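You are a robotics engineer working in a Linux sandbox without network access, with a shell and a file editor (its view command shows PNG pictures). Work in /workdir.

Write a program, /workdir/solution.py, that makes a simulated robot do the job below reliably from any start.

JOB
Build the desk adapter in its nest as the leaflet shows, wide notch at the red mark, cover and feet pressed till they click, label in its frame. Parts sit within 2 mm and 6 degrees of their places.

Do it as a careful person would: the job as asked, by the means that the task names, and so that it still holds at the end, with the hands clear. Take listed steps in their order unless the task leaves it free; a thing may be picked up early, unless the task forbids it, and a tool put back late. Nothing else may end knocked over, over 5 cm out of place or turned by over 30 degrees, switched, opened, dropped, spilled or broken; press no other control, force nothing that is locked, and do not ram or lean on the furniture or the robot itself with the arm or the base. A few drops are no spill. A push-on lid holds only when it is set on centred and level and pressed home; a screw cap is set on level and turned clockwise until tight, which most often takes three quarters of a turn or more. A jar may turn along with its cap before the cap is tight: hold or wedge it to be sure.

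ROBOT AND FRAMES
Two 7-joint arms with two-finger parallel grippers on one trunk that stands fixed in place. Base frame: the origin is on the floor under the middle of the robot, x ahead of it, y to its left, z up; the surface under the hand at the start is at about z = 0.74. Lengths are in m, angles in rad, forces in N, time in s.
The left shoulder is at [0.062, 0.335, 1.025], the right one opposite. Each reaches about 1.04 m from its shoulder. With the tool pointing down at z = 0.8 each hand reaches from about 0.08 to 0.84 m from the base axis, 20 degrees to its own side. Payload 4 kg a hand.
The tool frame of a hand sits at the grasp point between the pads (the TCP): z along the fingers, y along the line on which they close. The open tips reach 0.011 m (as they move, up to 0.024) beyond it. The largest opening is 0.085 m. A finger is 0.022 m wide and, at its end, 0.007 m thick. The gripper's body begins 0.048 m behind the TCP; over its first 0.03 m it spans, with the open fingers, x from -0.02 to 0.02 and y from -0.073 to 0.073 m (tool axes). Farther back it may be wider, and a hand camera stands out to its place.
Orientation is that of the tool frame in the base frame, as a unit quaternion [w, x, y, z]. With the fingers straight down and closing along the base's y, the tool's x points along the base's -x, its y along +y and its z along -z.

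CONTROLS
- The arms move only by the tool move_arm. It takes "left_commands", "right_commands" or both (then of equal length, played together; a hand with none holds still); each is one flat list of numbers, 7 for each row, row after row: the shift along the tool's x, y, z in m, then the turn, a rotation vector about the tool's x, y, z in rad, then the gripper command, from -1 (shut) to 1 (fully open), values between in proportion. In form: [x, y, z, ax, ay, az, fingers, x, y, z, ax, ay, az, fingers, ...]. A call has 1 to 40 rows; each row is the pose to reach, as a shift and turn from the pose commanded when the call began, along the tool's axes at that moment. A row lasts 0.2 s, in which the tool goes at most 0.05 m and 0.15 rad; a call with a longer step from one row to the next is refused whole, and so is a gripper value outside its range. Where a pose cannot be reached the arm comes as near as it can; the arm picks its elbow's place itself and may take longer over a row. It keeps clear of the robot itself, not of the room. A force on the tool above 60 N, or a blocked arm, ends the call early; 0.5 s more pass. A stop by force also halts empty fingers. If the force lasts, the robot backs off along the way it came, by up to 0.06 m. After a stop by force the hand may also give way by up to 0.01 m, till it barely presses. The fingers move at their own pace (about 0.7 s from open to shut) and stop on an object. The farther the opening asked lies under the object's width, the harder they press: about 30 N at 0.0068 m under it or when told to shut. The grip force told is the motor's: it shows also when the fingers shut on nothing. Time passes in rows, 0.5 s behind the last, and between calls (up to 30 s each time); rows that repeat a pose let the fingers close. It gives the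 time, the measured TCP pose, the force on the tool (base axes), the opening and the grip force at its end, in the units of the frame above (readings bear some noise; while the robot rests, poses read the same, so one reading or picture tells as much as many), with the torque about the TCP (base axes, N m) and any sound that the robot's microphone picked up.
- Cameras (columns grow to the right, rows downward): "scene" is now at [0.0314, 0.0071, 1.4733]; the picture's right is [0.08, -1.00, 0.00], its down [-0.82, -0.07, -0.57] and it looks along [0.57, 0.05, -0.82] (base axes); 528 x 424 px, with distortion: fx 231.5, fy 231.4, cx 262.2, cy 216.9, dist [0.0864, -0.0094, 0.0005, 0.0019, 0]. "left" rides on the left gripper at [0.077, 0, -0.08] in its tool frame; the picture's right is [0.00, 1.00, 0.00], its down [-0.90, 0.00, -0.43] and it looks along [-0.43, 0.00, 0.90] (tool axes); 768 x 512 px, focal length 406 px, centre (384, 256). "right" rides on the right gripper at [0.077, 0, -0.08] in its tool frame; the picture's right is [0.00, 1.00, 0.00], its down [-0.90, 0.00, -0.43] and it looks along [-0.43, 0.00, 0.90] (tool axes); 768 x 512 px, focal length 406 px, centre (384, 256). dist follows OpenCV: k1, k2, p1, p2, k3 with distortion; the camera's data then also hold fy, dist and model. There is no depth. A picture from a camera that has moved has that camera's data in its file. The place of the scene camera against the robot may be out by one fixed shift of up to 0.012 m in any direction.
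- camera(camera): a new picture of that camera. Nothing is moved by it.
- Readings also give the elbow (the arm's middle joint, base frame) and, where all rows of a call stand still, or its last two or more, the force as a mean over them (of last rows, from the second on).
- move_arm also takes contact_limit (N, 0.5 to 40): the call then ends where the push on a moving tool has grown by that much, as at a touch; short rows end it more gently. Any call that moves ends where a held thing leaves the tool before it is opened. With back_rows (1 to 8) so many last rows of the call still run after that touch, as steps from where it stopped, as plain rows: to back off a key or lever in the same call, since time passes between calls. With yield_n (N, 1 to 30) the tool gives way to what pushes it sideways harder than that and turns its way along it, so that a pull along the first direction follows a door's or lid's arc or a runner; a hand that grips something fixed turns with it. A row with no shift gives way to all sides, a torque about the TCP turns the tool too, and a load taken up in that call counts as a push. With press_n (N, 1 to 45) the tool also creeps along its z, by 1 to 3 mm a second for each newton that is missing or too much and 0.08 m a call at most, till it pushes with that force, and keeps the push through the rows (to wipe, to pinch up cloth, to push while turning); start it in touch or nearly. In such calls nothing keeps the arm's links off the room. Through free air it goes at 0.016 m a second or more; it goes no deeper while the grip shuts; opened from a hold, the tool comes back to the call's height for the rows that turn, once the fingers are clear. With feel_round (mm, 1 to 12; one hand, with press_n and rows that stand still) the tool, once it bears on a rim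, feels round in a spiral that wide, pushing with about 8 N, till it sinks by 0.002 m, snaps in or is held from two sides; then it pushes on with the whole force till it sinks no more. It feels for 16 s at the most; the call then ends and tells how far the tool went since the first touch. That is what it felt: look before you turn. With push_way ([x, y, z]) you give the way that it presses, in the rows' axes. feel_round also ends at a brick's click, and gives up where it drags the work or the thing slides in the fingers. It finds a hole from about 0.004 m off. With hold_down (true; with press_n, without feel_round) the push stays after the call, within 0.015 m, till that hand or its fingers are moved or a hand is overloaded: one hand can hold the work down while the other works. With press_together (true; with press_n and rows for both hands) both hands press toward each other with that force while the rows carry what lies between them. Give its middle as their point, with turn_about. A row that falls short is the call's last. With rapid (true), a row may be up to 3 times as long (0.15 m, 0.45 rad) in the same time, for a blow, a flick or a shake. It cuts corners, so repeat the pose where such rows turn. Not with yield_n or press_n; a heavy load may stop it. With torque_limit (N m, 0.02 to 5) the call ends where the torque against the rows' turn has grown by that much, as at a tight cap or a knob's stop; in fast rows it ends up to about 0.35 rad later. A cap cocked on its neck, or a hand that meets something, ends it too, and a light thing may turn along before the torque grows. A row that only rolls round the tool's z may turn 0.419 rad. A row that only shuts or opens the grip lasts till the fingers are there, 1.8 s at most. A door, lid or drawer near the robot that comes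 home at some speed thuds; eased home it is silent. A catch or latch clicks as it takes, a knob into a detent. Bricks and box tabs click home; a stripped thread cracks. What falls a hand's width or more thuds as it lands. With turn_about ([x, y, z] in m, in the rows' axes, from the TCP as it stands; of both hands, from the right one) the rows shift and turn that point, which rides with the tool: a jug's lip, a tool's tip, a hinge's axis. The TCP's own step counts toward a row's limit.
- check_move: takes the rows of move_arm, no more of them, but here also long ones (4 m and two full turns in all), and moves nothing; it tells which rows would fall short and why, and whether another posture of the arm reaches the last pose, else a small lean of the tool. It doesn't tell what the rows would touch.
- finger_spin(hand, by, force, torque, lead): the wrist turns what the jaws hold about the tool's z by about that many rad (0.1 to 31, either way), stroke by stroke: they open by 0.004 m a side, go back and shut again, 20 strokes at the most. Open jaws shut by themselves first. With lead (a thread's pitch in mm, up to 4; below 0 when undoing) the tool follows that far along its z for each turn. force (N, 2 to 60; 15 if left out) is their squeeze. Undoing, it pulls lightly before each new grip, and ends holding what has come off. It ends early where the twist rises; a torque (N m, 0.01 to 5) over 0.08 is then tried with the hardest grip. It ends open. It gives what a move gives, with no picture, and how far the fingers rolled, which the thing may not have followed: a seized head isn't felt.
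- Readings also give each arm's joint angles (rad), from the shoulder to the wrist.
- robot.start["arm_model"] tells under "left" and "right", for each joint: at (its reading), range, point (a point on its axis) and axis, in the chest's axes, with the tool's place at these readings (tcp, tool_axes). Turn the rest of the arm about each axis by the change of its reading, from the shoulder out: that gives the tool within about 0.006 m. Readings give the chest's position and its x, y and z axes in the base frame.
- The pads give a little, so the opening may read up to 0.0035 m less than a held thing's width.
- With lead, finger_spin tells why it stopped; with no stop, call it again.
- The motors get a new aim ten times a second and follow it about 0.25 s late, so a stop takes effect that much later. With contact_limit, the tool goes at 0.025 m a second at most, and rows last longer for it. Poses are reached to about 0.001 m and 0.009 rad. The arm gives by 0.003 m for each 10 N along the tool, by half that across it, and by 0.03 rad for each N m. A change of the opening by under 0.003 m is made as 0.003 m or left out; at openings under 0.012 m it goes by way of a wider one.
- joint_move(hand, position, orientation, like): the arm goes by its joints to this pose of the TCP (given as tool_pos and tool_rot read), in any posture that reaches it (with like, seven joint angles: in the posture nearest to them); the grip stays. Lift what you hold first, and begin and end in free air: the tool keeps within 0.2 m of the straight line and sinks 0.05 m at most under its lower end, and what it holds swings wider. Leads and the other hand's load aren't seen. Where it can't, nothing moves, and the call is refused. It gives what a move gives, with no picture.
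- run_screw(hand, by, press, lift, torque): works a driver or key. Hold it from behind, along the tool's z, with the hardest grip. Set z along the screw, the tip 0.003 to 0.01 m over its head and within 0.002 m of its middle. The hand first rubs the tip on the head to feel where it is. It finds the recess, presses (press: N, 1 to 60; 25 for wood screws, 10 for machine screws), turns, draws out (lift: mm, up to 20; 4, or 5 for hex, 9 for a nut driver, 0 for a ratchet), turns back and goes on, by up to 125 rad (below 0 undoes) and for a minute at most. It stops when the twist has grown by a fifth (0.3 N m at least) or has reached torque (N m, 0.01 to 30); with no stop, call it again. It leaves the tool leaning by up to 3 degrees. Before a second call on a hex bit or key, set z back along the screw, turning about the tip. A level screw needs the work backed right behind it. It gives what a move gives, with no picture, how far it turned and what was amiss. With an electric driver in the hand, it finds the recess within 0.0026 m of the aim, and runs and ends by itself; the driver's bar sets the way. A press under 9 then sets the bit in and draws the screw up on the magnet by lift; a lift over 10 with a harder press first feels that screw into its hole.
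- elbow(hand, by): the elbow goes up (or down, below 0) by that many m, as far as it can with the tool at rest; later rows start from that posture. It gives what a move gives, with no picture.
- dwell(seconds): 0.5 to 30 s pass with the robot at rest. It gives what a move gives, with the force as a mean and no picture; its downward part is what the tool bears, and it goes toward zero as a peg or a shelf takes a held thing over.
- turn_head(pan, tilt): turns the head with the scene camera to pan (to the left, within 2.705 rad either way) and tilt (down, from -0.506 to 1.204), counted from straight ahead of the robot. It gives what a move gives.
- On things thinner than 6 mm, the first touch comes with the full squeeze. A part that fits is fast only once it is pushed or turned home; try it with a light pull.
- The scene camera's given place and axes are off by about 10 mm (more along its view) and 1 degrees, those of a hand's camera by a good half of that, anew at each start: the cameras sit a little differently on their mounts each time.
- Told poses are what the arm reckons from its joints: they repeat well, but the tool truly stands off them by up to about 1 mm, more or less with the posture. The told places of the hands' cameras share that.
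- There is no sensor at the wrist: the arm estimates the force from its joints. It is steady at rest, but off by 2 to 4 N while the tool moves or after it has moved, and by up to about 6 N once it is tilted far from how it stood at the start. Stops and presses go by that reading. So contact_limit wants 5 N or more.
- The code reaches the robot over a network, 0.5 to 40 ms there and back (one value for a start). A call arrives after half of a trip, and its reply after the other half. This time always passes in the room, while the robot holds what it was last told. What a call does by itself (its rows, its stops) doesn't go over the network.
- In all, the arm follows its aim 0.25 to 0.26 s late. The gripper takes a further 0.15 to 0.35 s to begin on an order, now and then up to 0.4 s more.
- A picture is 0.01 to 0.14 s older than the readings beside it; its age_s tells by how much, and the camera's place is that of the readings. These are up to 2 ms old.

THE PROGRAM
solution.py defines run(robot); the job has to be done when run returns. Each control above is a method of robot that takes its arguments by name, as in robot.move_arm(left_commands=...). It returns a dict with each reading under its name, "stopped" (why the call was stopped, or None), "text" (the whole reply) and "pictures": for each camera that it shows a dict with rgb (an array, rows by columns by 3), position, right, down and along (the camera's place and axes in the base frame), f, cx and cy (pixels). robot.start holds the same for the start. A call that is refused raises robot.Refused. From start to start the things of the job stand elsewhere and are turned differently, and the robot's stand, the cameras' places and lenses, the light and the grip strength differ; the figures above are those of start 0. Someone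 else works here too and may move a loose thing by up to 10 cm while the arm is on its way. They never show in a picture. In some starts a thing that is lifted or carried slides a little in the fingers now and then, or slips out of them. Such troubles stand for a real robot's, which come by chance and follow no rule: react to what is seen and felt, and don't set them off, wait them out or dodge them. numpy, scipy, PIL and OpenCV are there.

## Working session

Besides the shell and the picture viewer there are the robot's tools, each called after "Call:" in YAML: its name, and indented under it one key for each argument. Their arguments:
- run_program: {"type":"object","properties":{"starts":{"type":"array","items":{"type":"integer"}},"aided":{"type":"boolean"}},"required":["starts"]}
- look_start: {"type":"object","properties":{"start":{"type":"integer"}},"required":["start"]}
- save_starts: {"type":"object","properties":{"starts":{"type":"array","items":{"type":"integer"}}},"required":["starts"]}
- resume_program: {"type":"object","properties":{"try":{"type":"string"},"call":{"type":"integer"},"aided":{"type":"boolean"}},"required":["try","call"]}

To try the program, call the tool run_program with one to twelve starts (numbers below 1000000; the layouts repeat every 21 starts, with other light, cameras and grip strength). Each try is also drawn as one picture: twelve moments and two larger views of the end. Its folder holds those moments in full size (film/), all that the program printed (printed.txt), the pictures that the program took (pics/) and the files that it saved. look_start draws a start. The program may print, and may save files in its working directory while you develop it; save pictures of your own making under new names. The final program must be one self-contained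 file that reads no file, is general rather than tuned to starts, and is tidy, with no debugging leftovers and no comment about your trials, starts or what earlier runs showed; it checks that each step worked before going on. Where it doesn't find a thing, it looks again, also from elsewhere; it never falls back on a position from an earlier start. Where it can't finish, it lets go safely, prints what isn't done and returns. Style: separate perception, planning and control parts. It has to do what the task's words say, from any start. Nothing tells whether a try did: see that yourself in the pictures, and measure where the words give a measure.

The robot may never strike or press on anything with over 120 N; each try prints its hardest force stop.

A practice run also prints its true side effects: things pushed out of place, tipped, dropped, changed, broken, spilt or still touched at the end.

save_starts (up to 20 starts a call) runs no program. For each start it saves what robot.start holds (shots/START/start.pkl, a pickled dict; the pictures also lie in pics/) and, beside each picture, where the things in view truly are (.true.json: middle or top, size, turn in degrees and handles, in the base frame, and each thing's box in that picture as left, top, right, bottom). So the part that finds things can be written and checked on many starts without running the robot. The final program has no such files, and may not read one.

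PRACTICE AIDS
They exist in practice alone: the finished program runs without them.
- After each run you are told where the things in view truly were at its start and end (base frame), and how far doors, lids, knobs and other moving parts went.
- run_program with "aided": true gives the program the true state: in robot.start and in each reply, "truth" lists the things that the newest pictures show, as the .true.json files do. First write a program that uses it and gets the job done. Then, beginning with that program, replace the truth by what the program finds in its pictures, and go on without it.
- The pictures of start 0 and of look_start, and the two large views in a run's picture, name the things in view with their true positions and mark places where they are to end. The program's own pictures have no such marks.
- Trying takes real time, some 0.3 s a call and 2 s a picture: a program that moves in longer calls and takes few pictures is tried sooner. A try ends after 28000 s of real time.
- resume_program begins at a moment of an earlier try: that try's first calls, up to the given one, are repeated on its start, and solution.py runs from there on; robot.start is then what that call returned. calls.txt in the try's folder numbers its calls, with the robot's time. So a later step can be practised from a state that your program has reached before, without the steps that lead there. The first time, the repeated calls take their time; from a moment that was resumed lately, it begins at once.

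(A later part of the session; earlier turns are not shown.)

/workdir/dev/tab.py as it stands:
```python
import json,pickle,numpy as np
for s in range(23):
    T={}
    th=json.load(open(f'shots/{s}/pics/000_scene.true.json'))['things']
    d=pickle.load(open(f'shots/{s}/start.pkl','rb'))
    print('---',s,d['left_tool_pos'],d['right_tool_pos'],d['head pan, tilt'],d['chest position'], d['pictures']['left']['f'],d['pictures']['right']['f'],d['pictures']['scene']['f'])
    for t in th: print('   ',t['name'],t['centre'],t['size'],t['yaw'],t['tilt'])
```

```bash
cd /workdir; python3 dev/tab.py > dev/tab.txt; grep -v " 0$" dev/tab.txt | grep -v "^---"; echo; grep -E "^---|leaflet|nest|holder|feeder" dev/tab.txt; awk '{ $NF=""; print}' dev/tab.txt | sed 's/\[.*//' | sort | uniq -c | sort -rn | head -30
python3 - <<'E'
from PIL import Image
import pickle
ims=[Image.fromarray(pickle.load(open(f'/workdir/shots/{s}/start.pkl','rb'))['pictures']['scene']['rgb']) for s in range(21)]
W=Image.new('RGB',(528*3,424*3))
for i in range(9): W.paste(ims[i],(528*(i%3),424*(i//3)))
W.save('/workdir/dev/scenes.png')
E
```

```text
    rubber foot [0.718, 0.055, 0.746] [0.013, 0.013, 0.012] -25.0 180
    rubber foot [0.502, 0.001, 0.746] [0.013, 0.013, 0.012] -10.0 180
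    rubber foot [0.595, 0.215, 0.746] [0.013, 0.013, 0.012] -98.0 180
    rubber foot [0.737, -0.045, 0.746] [0.013, 0.013, 0.012] 13.0 180
    rubber foot [0.589, 0.065, 0.746] [0.013, 0.013, 0.012] -39.0 180

--- 0 [0.5726, 0.3785, 0.9828] [0.5172, -0.1665, 1.0323] [0.08, 0.96] [-0.0001, 0.0001, 1.0248] 406.4 406.4 231.5
    label feeder [0.584, 0.362, 0.777] [0.12, 0.118, 0.075] -88.0 0
--- 1 [0.4463, 0.1105, 1.0897] [0.4867, -0.2416, 1.0243] [0.031, 0.932] [0.0, -0.0001, 1.0246] 406.4 406.4 208.2
    label feeder [0.591, 0.275, 0.777] [0.12, 0.118, 0.075] -91.0 0
--- 2 [0.5002, 0.2128, 0.9839] [0.5152, -0.1724, 0.9901] [-0.07, 0.859] [0.0, 0.0002, 1.0249] 406.4 406.4 201.0
    label feeder [0.591, 0.379, 0.777] [0.12, 0.118, 0.075] -95.0 0
    small parts holder [0.711, 0.286, 0.749] [0.132, 0.076, 0.018] -88.0 0
--- 3 [0.5184, 0.1652, 1.0205] [0.4099, -0.2085, 1.0821] [0.075, 0.876] [-0.0, -0.0001, 1.0247] 406.4 406.4 216.8
    label feeder [0.524, 0.355, 0.777] [0.12, 0.118, 0.075] -80.0 0
    small parts holder [0.669, 0.293, 0.749] [0.132, 0.076, 0.018] -97.0 0
--- 4 [0.4968, 0.2203, 1.0071] [0.4695, -0.2738, 1.0706] [0.03, 0.909] [-0.0001, 0.0001, 1.0248] 406.4 406.4 199.0
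    label feeder [0.504, 0.37, 0.777] [0.12, 0.118, 0.075] -80.0 0
    small parts holder [0.715, 0.24, 0.749] [0.132, 0.076, 0.018] -90.0 0
--- 5 [0.464, 0.339, 1.0675] [0.4567, -0.0583, 1.017] [0.471, 1.016] [0.0, 0.0001, 1.0247] 406.4 406.4 200.6
    label feeder [0.538, 0.419, 0.777] [0.12, 0.118, 0.075] -105.0 0
--- 6 [0.5254, 0.1389, 1.0201] [0.4892, -0.236, 0.9895] [0.019, 0.888] [-0.0, -0.0, 1.0249] 406.4 406.4 215.0
    label feeder [0.525, 0.275, 0.777] [0.12, 0.118, 0.075] -58.0 0
    small parts holder [0.686, 0.155, 0.749] [0.132, 0.076, 0.018] -94.0 0
--- 7 [0.4909, 0.2332, 1.0001] [0.5263, -0.1329, 1.0042] [0.218, 0.843] [-0.0001, 0.0001, 1.0249] 406.4 406.4 240.5
    label feeder [0.565, 0.491, 0.777] [0.12, 0.118, 0.075] -79.0 0
    small parts holder [0.726, 0.327, 0.749] [0.132, 0.076, 0.018] -89.0 0
    leaflet [0.895, 0.197, 0.873] [0.42, 0.193, 0.265] -90.0 0
--- 8 [0.5057, 0.3457, 0.9961] [0.454, -0.0716, 1.0378] [0.157, 0.948] [0.0001, -0.0001, 1.0248] 406.4 406.4 211.5
    label feeder [0.546, 0.369, 0.777] [0.12, 0.118, 0.075] -85.0 0
    small parts holder [0.67, 0.299, 0.749] [0.132, 0.076, 0.018] -83.0 0
--- 9 [0.462, 0.285, 1.0135] [0.5292, -0.1234, 1.0128] [0.155, 0.922] [0.0002, 0.0001, 1.0249] 406.4 406.4 192.9
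    label feeder [0.571, 0.341, 0.777] [0.12, 0.118, 0.075] -84.0 0
    small parts holder [0.727, 0.226, 0.749] [0.132, 0.076, 0.018] -96.0 0
--- 10 [0.4424, 0.1253, 1.0595] [0.4877, -0.2406, 1.0018] [0.037, 1.038] [0.0, 0.0, 1.0248] 406.4 406.4 239.1
    label feeder [0.509, 0.253, 0.777] [0.12, 0.118, 0.075] -72.0 0
    small parts holder [0.715, 0.14, 0.749] [0.132, 0.076, 0.018] -90.0 0
--- 11 [0.4916, 0.3896, 0.9826] [0.5161, -0.1702, 0.9929] [0.176, 0.93] [-0.0001, 0.0001, 1.0248] 406.4 406.4 259.1
    label feeder [0.55, 0.416, 0.777] [0.12, 0.118, 0.075] -74.0 0
--- 12 [0.4903, 0.2338, 1.0021] [0.5201, -0.1574, 1.0256] [0.281, 0.925] [0.0001, 0.0001, 1.0249] 406.4 406.4 269.3
    label feeder [0.525, 0.388, 0.777] [0.12, 0.118, 0.075] -90.0 0
    small parts holder [0.684, 0.317, 0.749] [0.132, 0.076, 0.018] -57.0 0
--- 13 [0.4926, 0.2299, 1.0273] [0.5065, -0.1964, 0.9923] [-0.002, 0.888] [-0.0, 0.0002, 1.0249] 406.4 406.4 207.6
    label feeder [0.61, 0.31, 0.777] [0.12, 0.118, 0.075] -85.0 0
--- 14 [0.4672, 0.2786, 1.0232] [0.529, -0.1226, 1.0085] [0.222, 1.002] [0.0001, 0.0002, 1.0249] 406.4 406.4 269.4
    label feeder [0.551, 0.436, 0.777] [0.12, 0.118, 0.075] -76.0 0
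    small parts holder [0.7, 0.269, 0.749] [0.132, 0.076, 0.018] -113.0 0
--- 15 [0.4801, 0.2549, 1.052] [0.441, -0.13, 1.0573] [0.038, 1.072] [-0.0002, -0.0001, 1.0247] 406.4 406.4 260.3
    label feeder [0.565, 0.367, 0.777] [0.12, 0.118, 0.075] -97.0 0
    small parts holder [0.723, 0.229, 0.749] [0.132, 0.076, 0.018] -88.0 0
--- 16 [0.4487, 0.1005, 1.0555] [0.4507, -0.3038, 1.0674] [0.049, 0.949] [0.0002, 0.0001, 1.0247] 406.4 406.4 219.0
    label feeder [0.606, 0.305, 0.777] [0.12, 0.118, 0.075] -106.0 0
    small parts holder [0.752, 0.215, 0.749] [0.132, 0.076, 0.018] -91.0 0
--- 17 [0.4286, 0.1664, 1.0816] [0.44, -0.1336, 1.0825] [0.094, 0.948] [-0.0001, -0.0001, 1.0249] 406.4 406.4 202.3
    label feeder [0.523, 0.303, 0.777] [0.12, 0.118, 0.075] -103.0 0
    small parts holder [0.722, 0.196, 0.749] [0.132, 0.076, 0.018] -85.0 0
--- 18 [0.4291, 0.3337, 1.0691] [0.4512, -0.0888, 1.0777] [0.136, 0.901] [-0.0, -0.0, 1.0247] 406.4 406.4 199.7
    label feeder [0.557, 0.37, 0.777] [0.12, 0.118, 0.075] -92.0 0
--- 19 [0.5053, 0.2018, 0.9868] [0.5105, -0.1864, 0.9888] [-0.01, 0.944] [-0.0, 0.0001, 1.0246] 406.4 406.4 257.8
    label feeder [0.639, 0.334, 0.777] [0.12, 0.118, 0.075] -81.0 0
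    small parts holder [0.744, 0.176, 0.749] [0.132, 0.076, 0.018] -100.0 0
--- 20 [0.5359, 0.0866, 1.0189] [0.4607, -0.2879, 1.0442] [0.035, 1.011] [0.0, -0.0001, 1.0248] 406.4 406.4 260.5
    label feeder [0.573, 0.279, 0.777] [0.12, 0.118, 0.075] -83.0 0
    small parts holder [0.715, 0.14, 0.749] [0.132, 0.076, 0.018] -90.0 0
    leaflet [0.894, -0.02, 0.873] [0.42, 0.193, 0.265] -91.0 0
--- 21 [0.4204, 0.187, 1.0683] [0.4505, -0.0926, 1.0899] [0.052, 0.963] [0.0002, 0.0001, 1.0249] 406.4 406.4 204.9
    label feeder [0.585, 0.362, 0.777] [0.12, 0.118, 0.075] -88.0 0
    small parts holder [0.705, 0.237, 0.749] [0.132, 0.076, 0.018] -88.0 0
--- 22 [0.504, 0.2032, 1.0364] [0.4569, -0.2937, 1.065] [0.023, 0.892] [-0.0, 0.0002, 1.0248] 406.4 406.4 263.0
    label feeder [0.591, 0.275, 0.777] [0.12, 0.118, 0.075] -91.0 0
    small parts holder [0.744, 0.182, 0.749] [0.132, 0.076, 0.018] -87.0 0
     78 rubber foot 
     23 shield channel 
     23 rating label 
     23 orange output block 
     23 lower shell 
     23 label feeder 
     23 grey inlet 
     23 finished circuit board 
     23 desk adapter cover 
     23 copper shield can 
     23 blue thermal pad 
     19 mains inlet 
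     17 small parts holder 
      9 brown capacitor 
      4 green capacitor 
      2 leaflet 
      1 yellow transformer 
      1 --- 9 
      1 --- 8 
      1 --- 7 
      1 --- 6 
      1 --- 5 
      1 --- 4 
      1 --- 3 
      1 --- 22 
      1 --- 21 
      1 --- 20 
      1 --- 2 
      1 --- 19 
      1 --- 18 
```

View /workdir/dev/scenes.png

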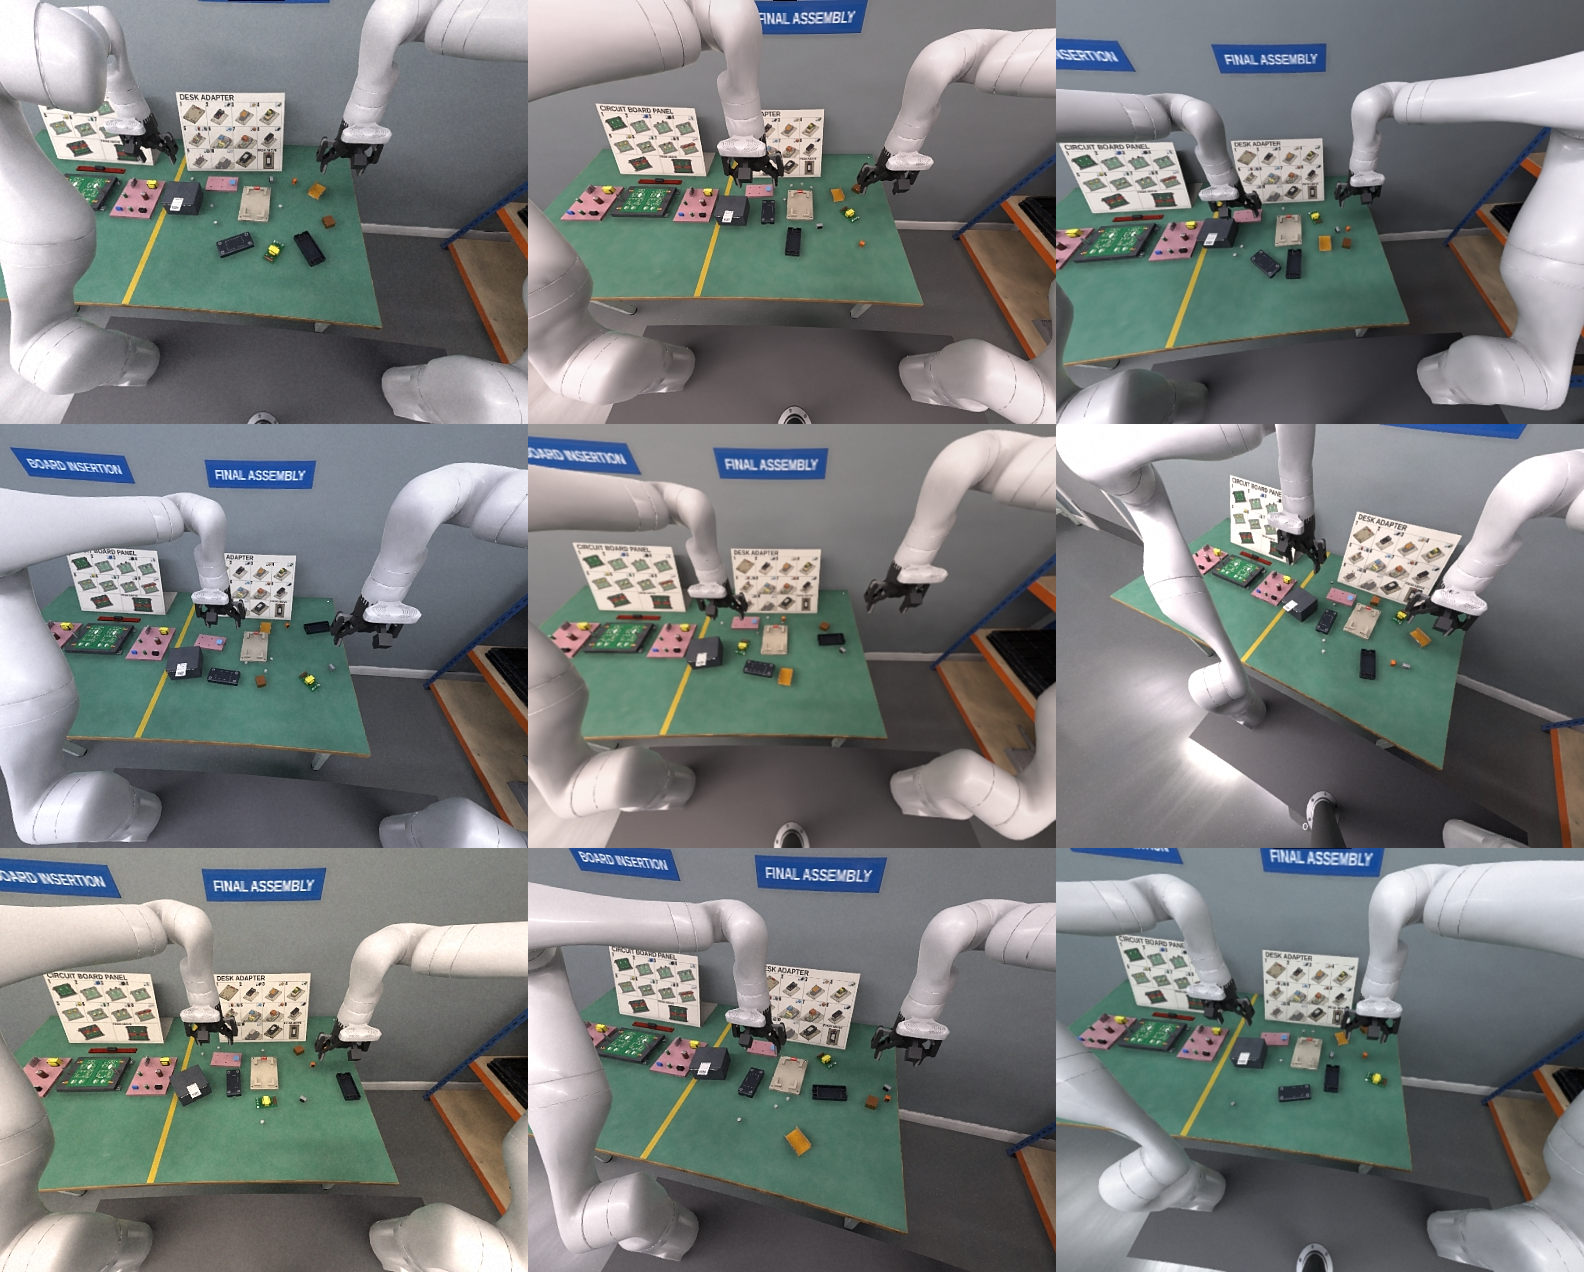

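```bash
cd /workdir; cat > dev/base.py <<'E'
import numpy as np, cv2, pickle, os, sys, time
from scipy.spatial.transform import Rotation as Rot
def q2R(q): return Rot.from_quat([q[1],q[2],q[3],q[0]]).as_matrix()
def Rz(a): return Rot.from_rotvec([0,0,a]).as_matrix()
def Ry(a): return Rot.from_rotvec([0,a,0]).as_matrix()
def Rx(a): return Rot.from_rotvec([a,0,0]).as_matrix()
DOWN=np.diag([-1.,1,-1])
class Arm:
    def __init__(s,robot,side):
        s.r=robot; s.side=side; s.last=robot.start
        s.p=np.array(robot.start[side+'_tool_pos']); s.R=q2R(robot.start[side+'_tool_rot']); s.g=1.0
    def rows(s,p,R,g,step=0.04,rstep=0.14,hold=0):
        d=s.R.T@(np.array(p)-s.p); w=Rot.from_matrix(s.R.T@R).as_rotvec()
        n=max(1,int(np.ceil(max(np.linalg.norm(d)/step,np.linalg.norm(w)/rstep))))
        out=[]
        for i in list(range(1,n+1))+[n]*hold: out+=list(d*i/n)+list(w*i/n)+[g]
        return [float(x) for x in out]
    def go(s,p,R=None,g=None,step=0.04,rstep=0.14,hold=0,**kw):
        R=s.R if R is None else R; g=s.g if g is None else g
        r=s.r.move_arm(**{s.side+'_commands':s.rows(p,R,g,step,rstep,hold)},**kw)
        s.last=r; s.g=g
        if r['stopped'] or kw:
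            s.p=np.array(r[s.side+'_tool_pos']); s.R=q2R(r[s.side+'_tool_rot'])
        else: s.p=np.array(p,float); s.R=R
        return r
    def snap(s,name):
        r=s.r.camera(camera=s.side)
        pickle.dump(dict(r),open(name+'.pkl','wb'))
        return r
E
cat dev/base.py > solution.py; cat >> solution.py <<'E'
def run(robot):
    print(os.getcwd(), os.listdir('.'), os.path.exists('/workdir/dev'), sys.version, os.cpu_count())
    L=Arm(robot,'left'); Rr=Arm(robot,'right')
    r=L.go([0.5,0.45,1.05]); print(r['text']); print(r.keys())
    k=0
    for z,x in((1.0,0.76),(1.07,0.80),(0.94,0.73)):
      for y in (-0.04,0.06,0.16,0.26):
        r=Rr.go([x,y,z],Ry(-0.55)@DOWN); print(r['stopped'],r['right_tool_pos'],r['right_tool_rot'],r['clock'],list(r['pictures']))
        r=Rr.snap('leaf%d'%k); k+=1
    print(r['text'])
E
```

```text
(no output)
```

Call:
run_program:
  starts: [0]
  aided: true

```text
start 0: the program ran to its end; ended at 22 s after 25 calls; force stops 0; side effects: none; picture: runs/004_start0/film.png
truly, at the start (base frame, m): lower shell middle [0.424, -0.122, 0.749], turned 119.0 degrees; shield channel middle [0.697, -0.167, 0.752], turned -123.0 degrees; finished circuit board middle [0.403, -0.001, 0.75], turned 62.0 degrees; grey inlet middle [0.737, 0.03, 0.752], turned 7.0 degrees; orange output block middle [0.737, -0.069, 0.752], turned 153.0 degrees; blue thermal pad middle [0.706, 0.192, 0.759], turned -88.0 degrees; copper shield can middle [0.538, -0.197, 0.752], turned 22.0 degrees; rating label middle [0.529, 0.361, 0.816], turned -88.0 degrees; desk adapter cover middle [0.416, 0.137, 0.75], turned 26.0 degrees; rubber foot middle [0.584, 0.256, 0.746], turned -26.0 degrees; rubber foot middle [0.602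, -0.015, 0.746], turned 26.0 degrees; rubber foot middle [0.503, 0.225, 0.746], turned -3.0 degrees; rubber foot middle [0.721, 0.37, 0.746], turned -37.0 degrees; label feeder middle [0.584, 0.362, 0.777], turned -88.0 degrees; brown capacitor middle [0.596, 0.521, 0.764], turned -90.0 degrees; mains inlet middle [0.532, 0.508, 0.758], turned -90.0 degrees
truly, at the end (base frame, m): lower shell middle [0.424, -0.122, 0.749], turned 119.0 degrees; shield channel middle [0.697, -0.167, 0.752], turned -123.0 degrees; finished circuit board middle [0.403, -0.001, 0.75], turned 62.0 degrees; grey inlet middle [0.737, 0.03, 0.752], turned 7.0 degrees; orange output block middle [0.737, -0.069, 0.752], turned 153.0 degrees; blue thermal pad middle [0.706, 0.192, 0.759], turned -88.0 degrees; copper shield can middle [0.538, -0.197, 0.752], turned 22.0 degrees; rating label middle [0.529, 0.361, 0.816], turned -88.0 degrees; desk adapter cover middle [0.416, 0.137, 0.75], turned 26.0 degrees; rubber foot middle [0.584, 0.256, 0.746], turned -26.0 degrees; rubber foot middle [0.503, 0.225, 0.746], turned -3.0 degrees; rubber foot middle [0.721, 0.37, 0.746], turned -37.0 degrees; leaflet middle [0.884, 0.203, 0.873], turned -86.0 degrees; small parts holder middle [0.705, 0.237, 0.749], turned -88.0 degrees; mains inlet middle [0.532, 0.508, 0.758], turned -90.0 degrees; label feeder middle [0.584, 0.362, 0.777], turned -88.0 degrees
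/workdir/runs/004_start0 ['.link', 'solution.py', 'printed.txt', 'pics'] True 3.13.15 (main, Aug  5 2026, 12:25:43) [GCC 15.3.0] 2
clock: 1.4
left_tool_pos: [0.4994, 0.4497, 1.0508]
left_tool_rot: [0.002, -0.001, 1.0, -0.002]
left_wrist_force: [0.0, -3.7, 1.3]
left_ft_torque: [0.52, -0.06, -0.01]
left_width: 0.0851
left_gripper_force: 0.1
left_joint angles: [0.269, 0.421, 0.829, 1.428, -0.314, 1.426, -2.581]
left_elbow: [0.2321, 0.2911, 1.407]
right_tool_pos: [0.5173, -0.1665, 1.0323]
right_tool_rot: [0.0, 0.0, 1.0, 0.0]
right_wrist_force: [-0.4, 0.2, -0.3]
right_ft_torque: [-0.02, -0.05, 0.01]
right_width: 0.0851
right_gripper_force: 0.0
right_joint angles: [-0.075, 0.531, -0.714, 1.321, 0.342, 1.41, 2.52]
right_elbow: [0.2681, -0.3528, 1.3898]
left joints allow a turn about the tool's z of: [6.109, -1.047]
chest position: [-0.0001, 0.0001, 1.0248]
chest axes: [[1.0, 0.0, 0.0], [0.0, 1.0, 0.0], [0.0, 0.0, 1.0]]
head pan, tilt: [0.08, 0.96]
dict_keys(['stopped', 'text', 'clock', 'left_tool_pos', 'left_tool_rot', 'left_wrist_force', 'left_ft_torque', 'left_width', 'left_gripper_force', 'left_joint angles', 'left_elbow', 'right_tool_pos', 'right_tool_rot', 'right_wrist_force', 'right_ft_torque', 'right_width', 'right_gripper_force', 'right_joint angles', 'right_elbow', "left joints allow a turn about the tool's z of", 'chest position', 'chest axes', 'head pan, tilt', 'truth', 'pictures'])
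None [0.7597, -0.0398, 0.9997] [0.268, 0.001, 0.963, 0.0] 3.3 []
None [0.76, 0.0592, 0.9999] [0.27, 0.0, 0.963, 0.001] 5.2 []
None [0.7583, 0.1144, 0.999] [0.273, 0.0, 0.962, 0.002] 7.1 []
None [0.7579, 0.1181, 0.9997] [0.276, 0.0, 0.961, 0.004] 8.0 []
None [0.7975, -0.1814, 1.0679] [0.274, -0.001, 0.962, 0.005] 10.6 []
None [0.798, -0.0825, 1.0685] [0.274, -0.001, 0.962, 0.003] 11.8 []
None [0.7965, 0.0168, 1.0686] [0.276, -0.001, 0.961, 0.004] 13.3 []
None [0.7962, 0.0184, 1.0688] [0.277, -0.001, 0.961, 0.004] 14.2 []
None [0.7294, -0.2806, 0.9363] [0.277, -0.002, 0.961, 0.005] 17.1 []
None [0.7293, -0.1804, 0.936] [0.276, 0.0, 0.961, 0.003] 18.4 []
None [0.7288, -0.0819, 0.937] [0.276, 0.0, 0.961, 0.004] 20.3 []
None [0.7278, 0.0177, 0.9379] [0.276, -0.001, 0.961, 0.003] 22.1 []
taken
```

```bash
cd /workdir/runs/004_start0; ls . pics; cat calls.txt | head -30; python3 - <<'E'
import pickle
from PIL import Image
W=Image.new('RGB',(768*2,512*2))
for i,k in enumerate((1,3,7,11)):
    d=pickle.load(open(f'leaf{k}.pkl','rb'))
    W.paste(Image.fromarray(d['pictures']['right']['rgb'][::-1,::-1]),(768*(i%2),512*(i//2)))
W.save('/workdir/dev/v.png')
print(d['text']); print(d['truth'])
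E
```

```text
.:
calls.txt
film
film.png
leaf0.pkl
leaf1.pkl
leaf10.pkl
leaf11.pkl
leaf2.pkl
leaf3.pkl
leaf4.pkl
leaf5.pkl
leaf6.pkl
leaf7.pkl
leaf8.pkl
leaf9.pkl
pics
printed.txt
solution.py

pics:
000_left.json
000_left.png
000_right.json
000_right.png
000_scene.json
000_scene.png
003_right.json
003_right.png
006_right.json
006_right.png
008_right.json
008_right.png
010_right.json
010_right.png
013_right.json
013_right.png
015_right.json
015_right.png
017_right.json
017_right.png
019_right.json
019_right.png
022_right.json
022_right.png
024_right.json
024_right.png
026_right.json
026_right.png
029_right.json
029_right.png
1 1.4 s move_arm
2 3.3 s move_arm
3 3.3 s camera
4 5.2 s move_arm
5 5.2 s camera
6 7.1 s move_arm
7 7.1 s camera
8 8.0 s move_arm
9 8.0 s camera
10 10.6 s move_arm
11 10.6 s camera
12 11.8 s move_arm
13 11.8 s camera
14 13.3 s move_arm
15 13.3 s camera
16 14.2 s move_arm
17 14.2 s camera
18 17.1 s move_arm
19 17.1 s camera
20 18.4 s move_arm
21 18.4 s camera
22 20.3 s move_arm
23 20.3 s camera
24 22.1 s move_arm
25 22.2 s camera
taken
[{'name': 'lower shell', 'centre': [0.424, -0.122, 0.749], 'size': [0.058, 0.124, 0.018], 'yaw': 119.0, 'tilt': 0, 'foot_top_z': [0.74, 0.758]}, {'name': 'shield channel', 'centre': [0.697, -0.167, 0.752], 'size': [0.051, 0.076, 0.024], 'yaw': -123.0, 'tilt': 0, 'foot_top_z': [0.74, 0.764]}, {'name': 'finished circuit board', 'centre': [0.403, -0.001, 0.75], 'size': [0.047, 0.084, 0.021], 'yaw': 62.0, 'tilt': 0, 'foot_top_z': [0.74, 0.761]}, {'name': 'grey inlet', 'centre': [0.737, 0.03, 0.752], 'size': [0.024, 0.017, 0.024], 'yaw': 7.0, 'tilt': 0, 'foot_top_z': [0.74, 0.764]}, {'name': 'orange output block', 'centre': [0.737, -0.069, 0.752], 'size': [0.016, 0.017, 0.024], 'yaw': 153.0, 'tilt': 0, 'foot_top_z': [0.74, 0.764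]}, {'name': 'blue thermal pad', 'centre': [0.706, 0.192, 0.759], 'size': [0.024, 0.024, 0.003], 'yaw': -88.0, 'tilt': 0, 'foot_top_z': [0.758, 0.761]}, {'name': 'copper shield can', 'centre': [0.538, -0.197, 0.752], 'size': [0.039, 0.035, 0.024], 'yaw': 22.0, 'tilt': 0, 'foot_top_z': [0.74, 0.764]}, {'name': 'rating label', 'centre': [0.529, 0.361, 0.816], 'size': [0.034, 0.056, 0.0], 'yaw': -88.0, 'tilt': 0, 'foot_top_z': [0.815, 0.816]}, {'name': 'desk adapter cover', 'centre': [0.416, 0.137, 0.75], 'size': [0.058, 0.124, 0.02], 'yaw': 26.0, 'tilt': 0, 'foot_top_z': [0.74, 0.76]}, {'name': 'rubber foot', 'centre': [0.584, 0.256, 0.746], 'size': [0.013, 0.013, 0.012], 'yaw': -26.0, 'tilt': 0, 'foot_top_z': [0.74, 0.752]}, {'name': 'rubber foot', 'centre': [0.503, 0.225, 0.746], 'size': [0.013, 0.013, 0.012], 'yaw': -3.0, 'tilt': 0, 'foot_top_z': [0.74, 0.752]}, {'name': 'rubber foot', 'centre': [0.721, 0.37, 0.746], 'size': [0.013, 0.013, 0.012], 'yaw': -37.0, 'tilt': 0, 'foot_top_z': [0.74, 0.752]}, {'name': 'leaflet', 'centre': [0.884, 0.203, 0.873], 'size': [0.42, 0.193, 0.265], 'yaw': -86.0, 'tilt': 0, 'foot_top_z': [0.74, 1.005]}, {'name': 'small parts holder', 'centre': [0.705, 0.237, 0.749], 'size': [0.132, 0.076, 0.018], 'yaw': -88.0, 'tilt': 0, 'foot_top_z': [0.74, 0.758]}, {'name': 'mains inlet', 'centre': [0.532, 0.508, 0.758], 'size': [0.024, 0.016, 0.023], 'yaw': -90.0, 'tilt': 0, 'foot_top_z': [0.746, 0.769]}, {'name': 'label feeder', 'centre': [0.584, 0.362, 0.777], 'size': [0.12, 0.118, 0.075], 'yaw': -88.0, 'tilt': 0, 'foot_top_z': [0.74, 0.815]}]
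```

View /workdir/dev/v.png

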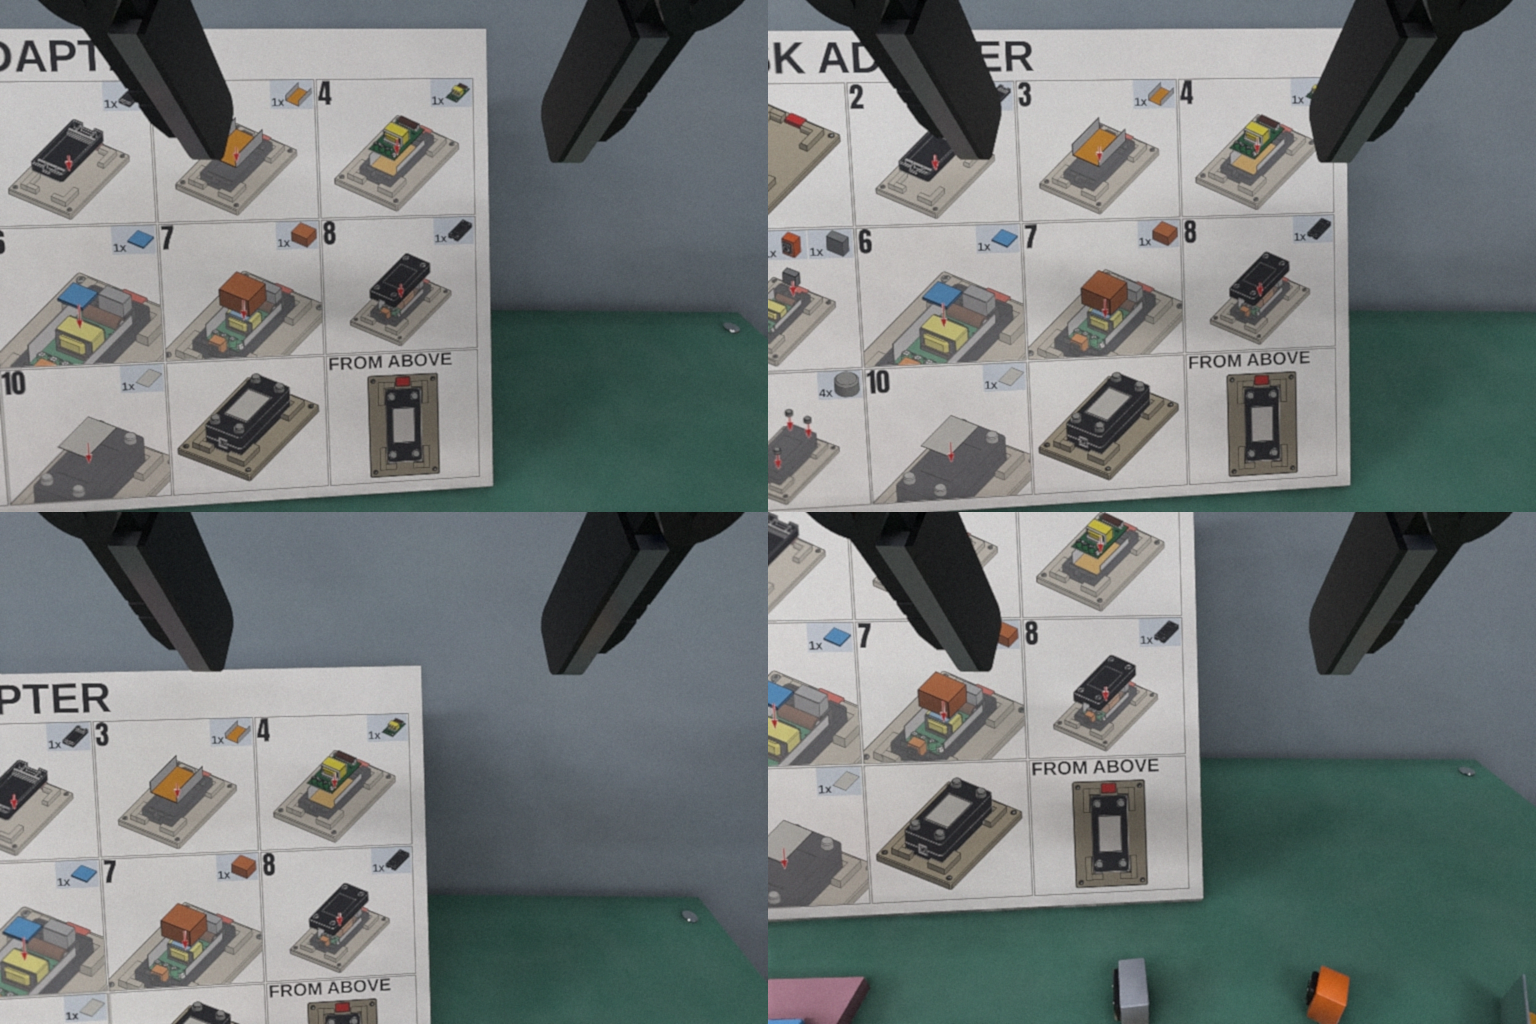

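```bash
cd /workdir; cat >> dev/base.py <<'E'
def ray(c,u,v):
    d=c['along']+c['right']*(u-c['cx'])/c['f']+c['down']*(v-c['cy'])/c['f']; return d/np.linalg.norm(d)
def tri(obs):
    A=np.zeros((3,3)); b=np.zeros(3)
    for c,u,v in obs:
        d=ray(c,u,v); M=np.eye(3)-np.outer(d,d); A+=M; b+=M@c['position']
    return np.linalg.solve(A,b)
E
python3 - <<'E'
import sys; sys.path.insert(0,'dev')
from base import *
c={k:pickle.load(open(f'runs/004_start0/leaf{k}.pkl','rb'))['pictures']['right'] for k in (1,3,7,11)}
f=lambda k,u,v:(c[k],767-u,511-v)
print(tri([f(1,486,29),f(3,1346-768,29),f(7,420,666-512)]))
print(tri([f(1,492,486),f(3,1350-768,486),f(11,1203-768,898-512)]))
E
```

```text
[ 0.94968327 -0.00672693  1.00794159]
[ 0.79706285 -0.01413988  0.75050511]
```

```bash
cd /workdir; cat > solution.py <<'E'
import sys; sys.path.insert(0,'/workdir/dev')
from base import *
def run(robot):
    L=Arm(robot,'left'); Rr=Arm(robot,'right')
    r=Rr.go([0.45,-0.4,1.05])
    br=np.array([0.797,-0.014,0.75]); up=np.array([0.153,0.01,0.258]); left=np.array([-0.07,0.998,0])*0.42
    n=np.cross(up,left); n/=np.linalg.norm(n); n*=np.sign(n[2])
    R=Rz(0.07)@Ry(-0.6)@DOWN
    L.go([0.68,0.35,1.05],R)
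    k=0
    for row,h in enumerate((0.72,0.44,0.17)):
      for col in ((0,1,2,3) if row%2==0 else (3,2,1,0)):
        t=br+up*(h+0.05)+left*(0.86-0.24*col)
        p=t+n*0.145-R@np.array([0.077,0,-0.08])
        r=L.go(p,R); print(p,r['stopped'],r['left_tool_pos'],r['left_tool_rot'],r['clock'])
        L.p=np.array(r['left_tool_pos']) if np.linalg.norm(p-r['left_tool_pos'])>0.004 else L.p
        r=L.snap('leaf%d'%(row*4+col))
E
```

```text
(no output)
```

Call:
run_program:
  starts: [0]

```text
start 0: the program ran to its end; ended at 23 s after 26 calls; force stops 0; side effects: none; picture: runs/005_start0/film.png
truly, at the start (base frame, m): lower shell middle [0.424, -0.122, 0.749], turned 119.0 degrees; shield channel middle [0.697, -0.167, 0.752], turned -123.0 degrees; finished circuit board middle [0.403, -0.001, 0.75], turned 62.0 degrees; grey inlet middle [0.737, 0.03, 0.752], turned 7.0 degrees; orange output block middle [0.737, -0.069, 0.752], turned 153.0 degrees; blue thermal pad middle [0.706, 0.192, 0.759], turned -88.0 degrees; copper shield can middle [0.538, -0.197, 0.752], turned 22.0 degrees; rating label middle [0.529, 0.361, 0.816], turned -88.0 degrees; desk adapter cover middle [0.416, 0.137, 0.75], turned 26.0 degrees; rubber foot middle [0.584, 0.256, 0.746], turned -26.0 degrees; rubber foot middle [0.602, -0.015, 0.746], turned 26.0 degrees; rubber foot middle [0.503, 0.225, 0.746], turned -3.0 degrees; rubber foot middle [0.721, 0.37, 0.746], turned -37.0 degrees; label feeder middle [0.584, 0.362, 0.777], turned -88.0 degrees; brown capacitor middle [0.596, 0.521, 0.764], turned -90.0 degrees; mains inlet middle [0.532, 0.508, 0.758], turned -90.0 degrees
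truly, at the end (base frame, m): lower shell middle [0.424, -0.122, 0.749], turned 119.0 degrees; shield channel middle [0.697, -0.167, 0.752], turned -123.0 degrees; finished circuit board middle [0.403, -0.001, 0.75], turned 62.0 degrees; grey inlet middle [0.737, 0.03, 0.752], turned 7.0 degrees; orange output block middle [0.737, -0.069, 0.752], turned 153.0 degrees; blue thermal pad middle [0.706, 0.192, 0.759], turned -88.0 degrees; copper shield can middle [0.538, -0.197, 0.752], turned 22.0 degrees; rating label middle [0.529, 0.361, 0.816], turned -88.0 degrees; desk adapter cover middle [0.416, 0.137, 0.75], turned 26.0 degrees; rubber foot middle [0.602, -0.015, 0.746], turned 26.0 degrees; leaflet middle [0.884, 0.203, 0.873], turned -86.0 degrees; small parts holder middle [0.705, 0.237, 0.749], turned -88.0 degrees; label feeder middle [0.584, 0.362, 0.777], turned -88.0 degrees
[0.87363764 0.3530604  1.00018775] None [0.8737, 0.3523, 1.0017] [0.295, -0.031, 0.955, 0.012] 6.7
[0.88069364 0.252462   1.00018775] None [0.8812, 0.2533, 1.0] [0.295, -0.031, 0.955, 0.012] 8.6
[0.88774964 0.1518636  1.00018775] None [0.8838, 0.2006, 0.9992] [0.295, -0.035, 0.955, 0.012] 10.4
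[0.89480564 0.0512652  1.00018775] None [0.8841, 0.1968, 0.9992] [0.296, -0.03, 0.955, 0.01] 11.9
[0.85196564 0.0484652  0.92794775] None [0.8805, 0.1854, 0.9939] [0.296, -0.03, 0.955, 0.01] 13.4
[0.84490964 0.1490636  0.92794775] None [0.8453, 0.1485, 0.9282] [0.299, -0.03, 0.954, 0.008] 15.3
[0.83785364 0.249662   0.92794775] None [0.8389, 0.2496, 0.9279] [0.299, -0.029, 0.954, 0.007] 16.4
[0.83079764 0.3502604  0.92794775] None [0.8328, 0.3495, 0.9281] [0.299, -0.028, 0.954, 0.007] 17.6
[0.78948764 0.3475604  0.85828775] None [0.7919, 0.3469, 0.8583] [0.3, -0.03, 0.954, 0.009] 18.7
[0.79654364 0.246962   0.85828775] None [0.7985, 0.2474, 0.8585] [0.299, -0.03, 0.954, 0.008] 20.6
[0.80359964 0.1463636  0.85828775] None [0.8037, 0.1469, 0.8576] [0.299, -0.03, 0.954, 0.009] 21.9
[0.81065564 0.0457652  0.85828775] None [0.8096, 0.0564, 0.8579] [0.298, -0.03, 0.954, 0.009] 23.0
```

```bash
cd /workdir/runs/005_start0; python3 - <<'E'
import pickle
from PIL import Image
def im(k,box=(184,110,584,490),s=2):
    d=pickle.load(open(f'leaf{k}.pkl','rb'))
    i=Image.fromarray(d['pictures']['left']['rgb'][::-1,::-1]).crop(box)
    return i.resize((int(i.width*s),int(i.height*s)),Image.LANCZOS)
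W=Image.new('RGB',(1600,1520))
for i,k in enumerate((0,1,4,5)): W.paste(im(k),(800*(i%2),760*(i//2)))
W.save('/workdir/dev/v.png')
W=Image.new('RGB',(1600,1520))
for i,k in enumerate((6,8,9,10)): W.paste(im(k),(800*(i%2),760*(i//2)))
W.save('/workdir/dev/v2.png')
E
```

```text
(no output)
```

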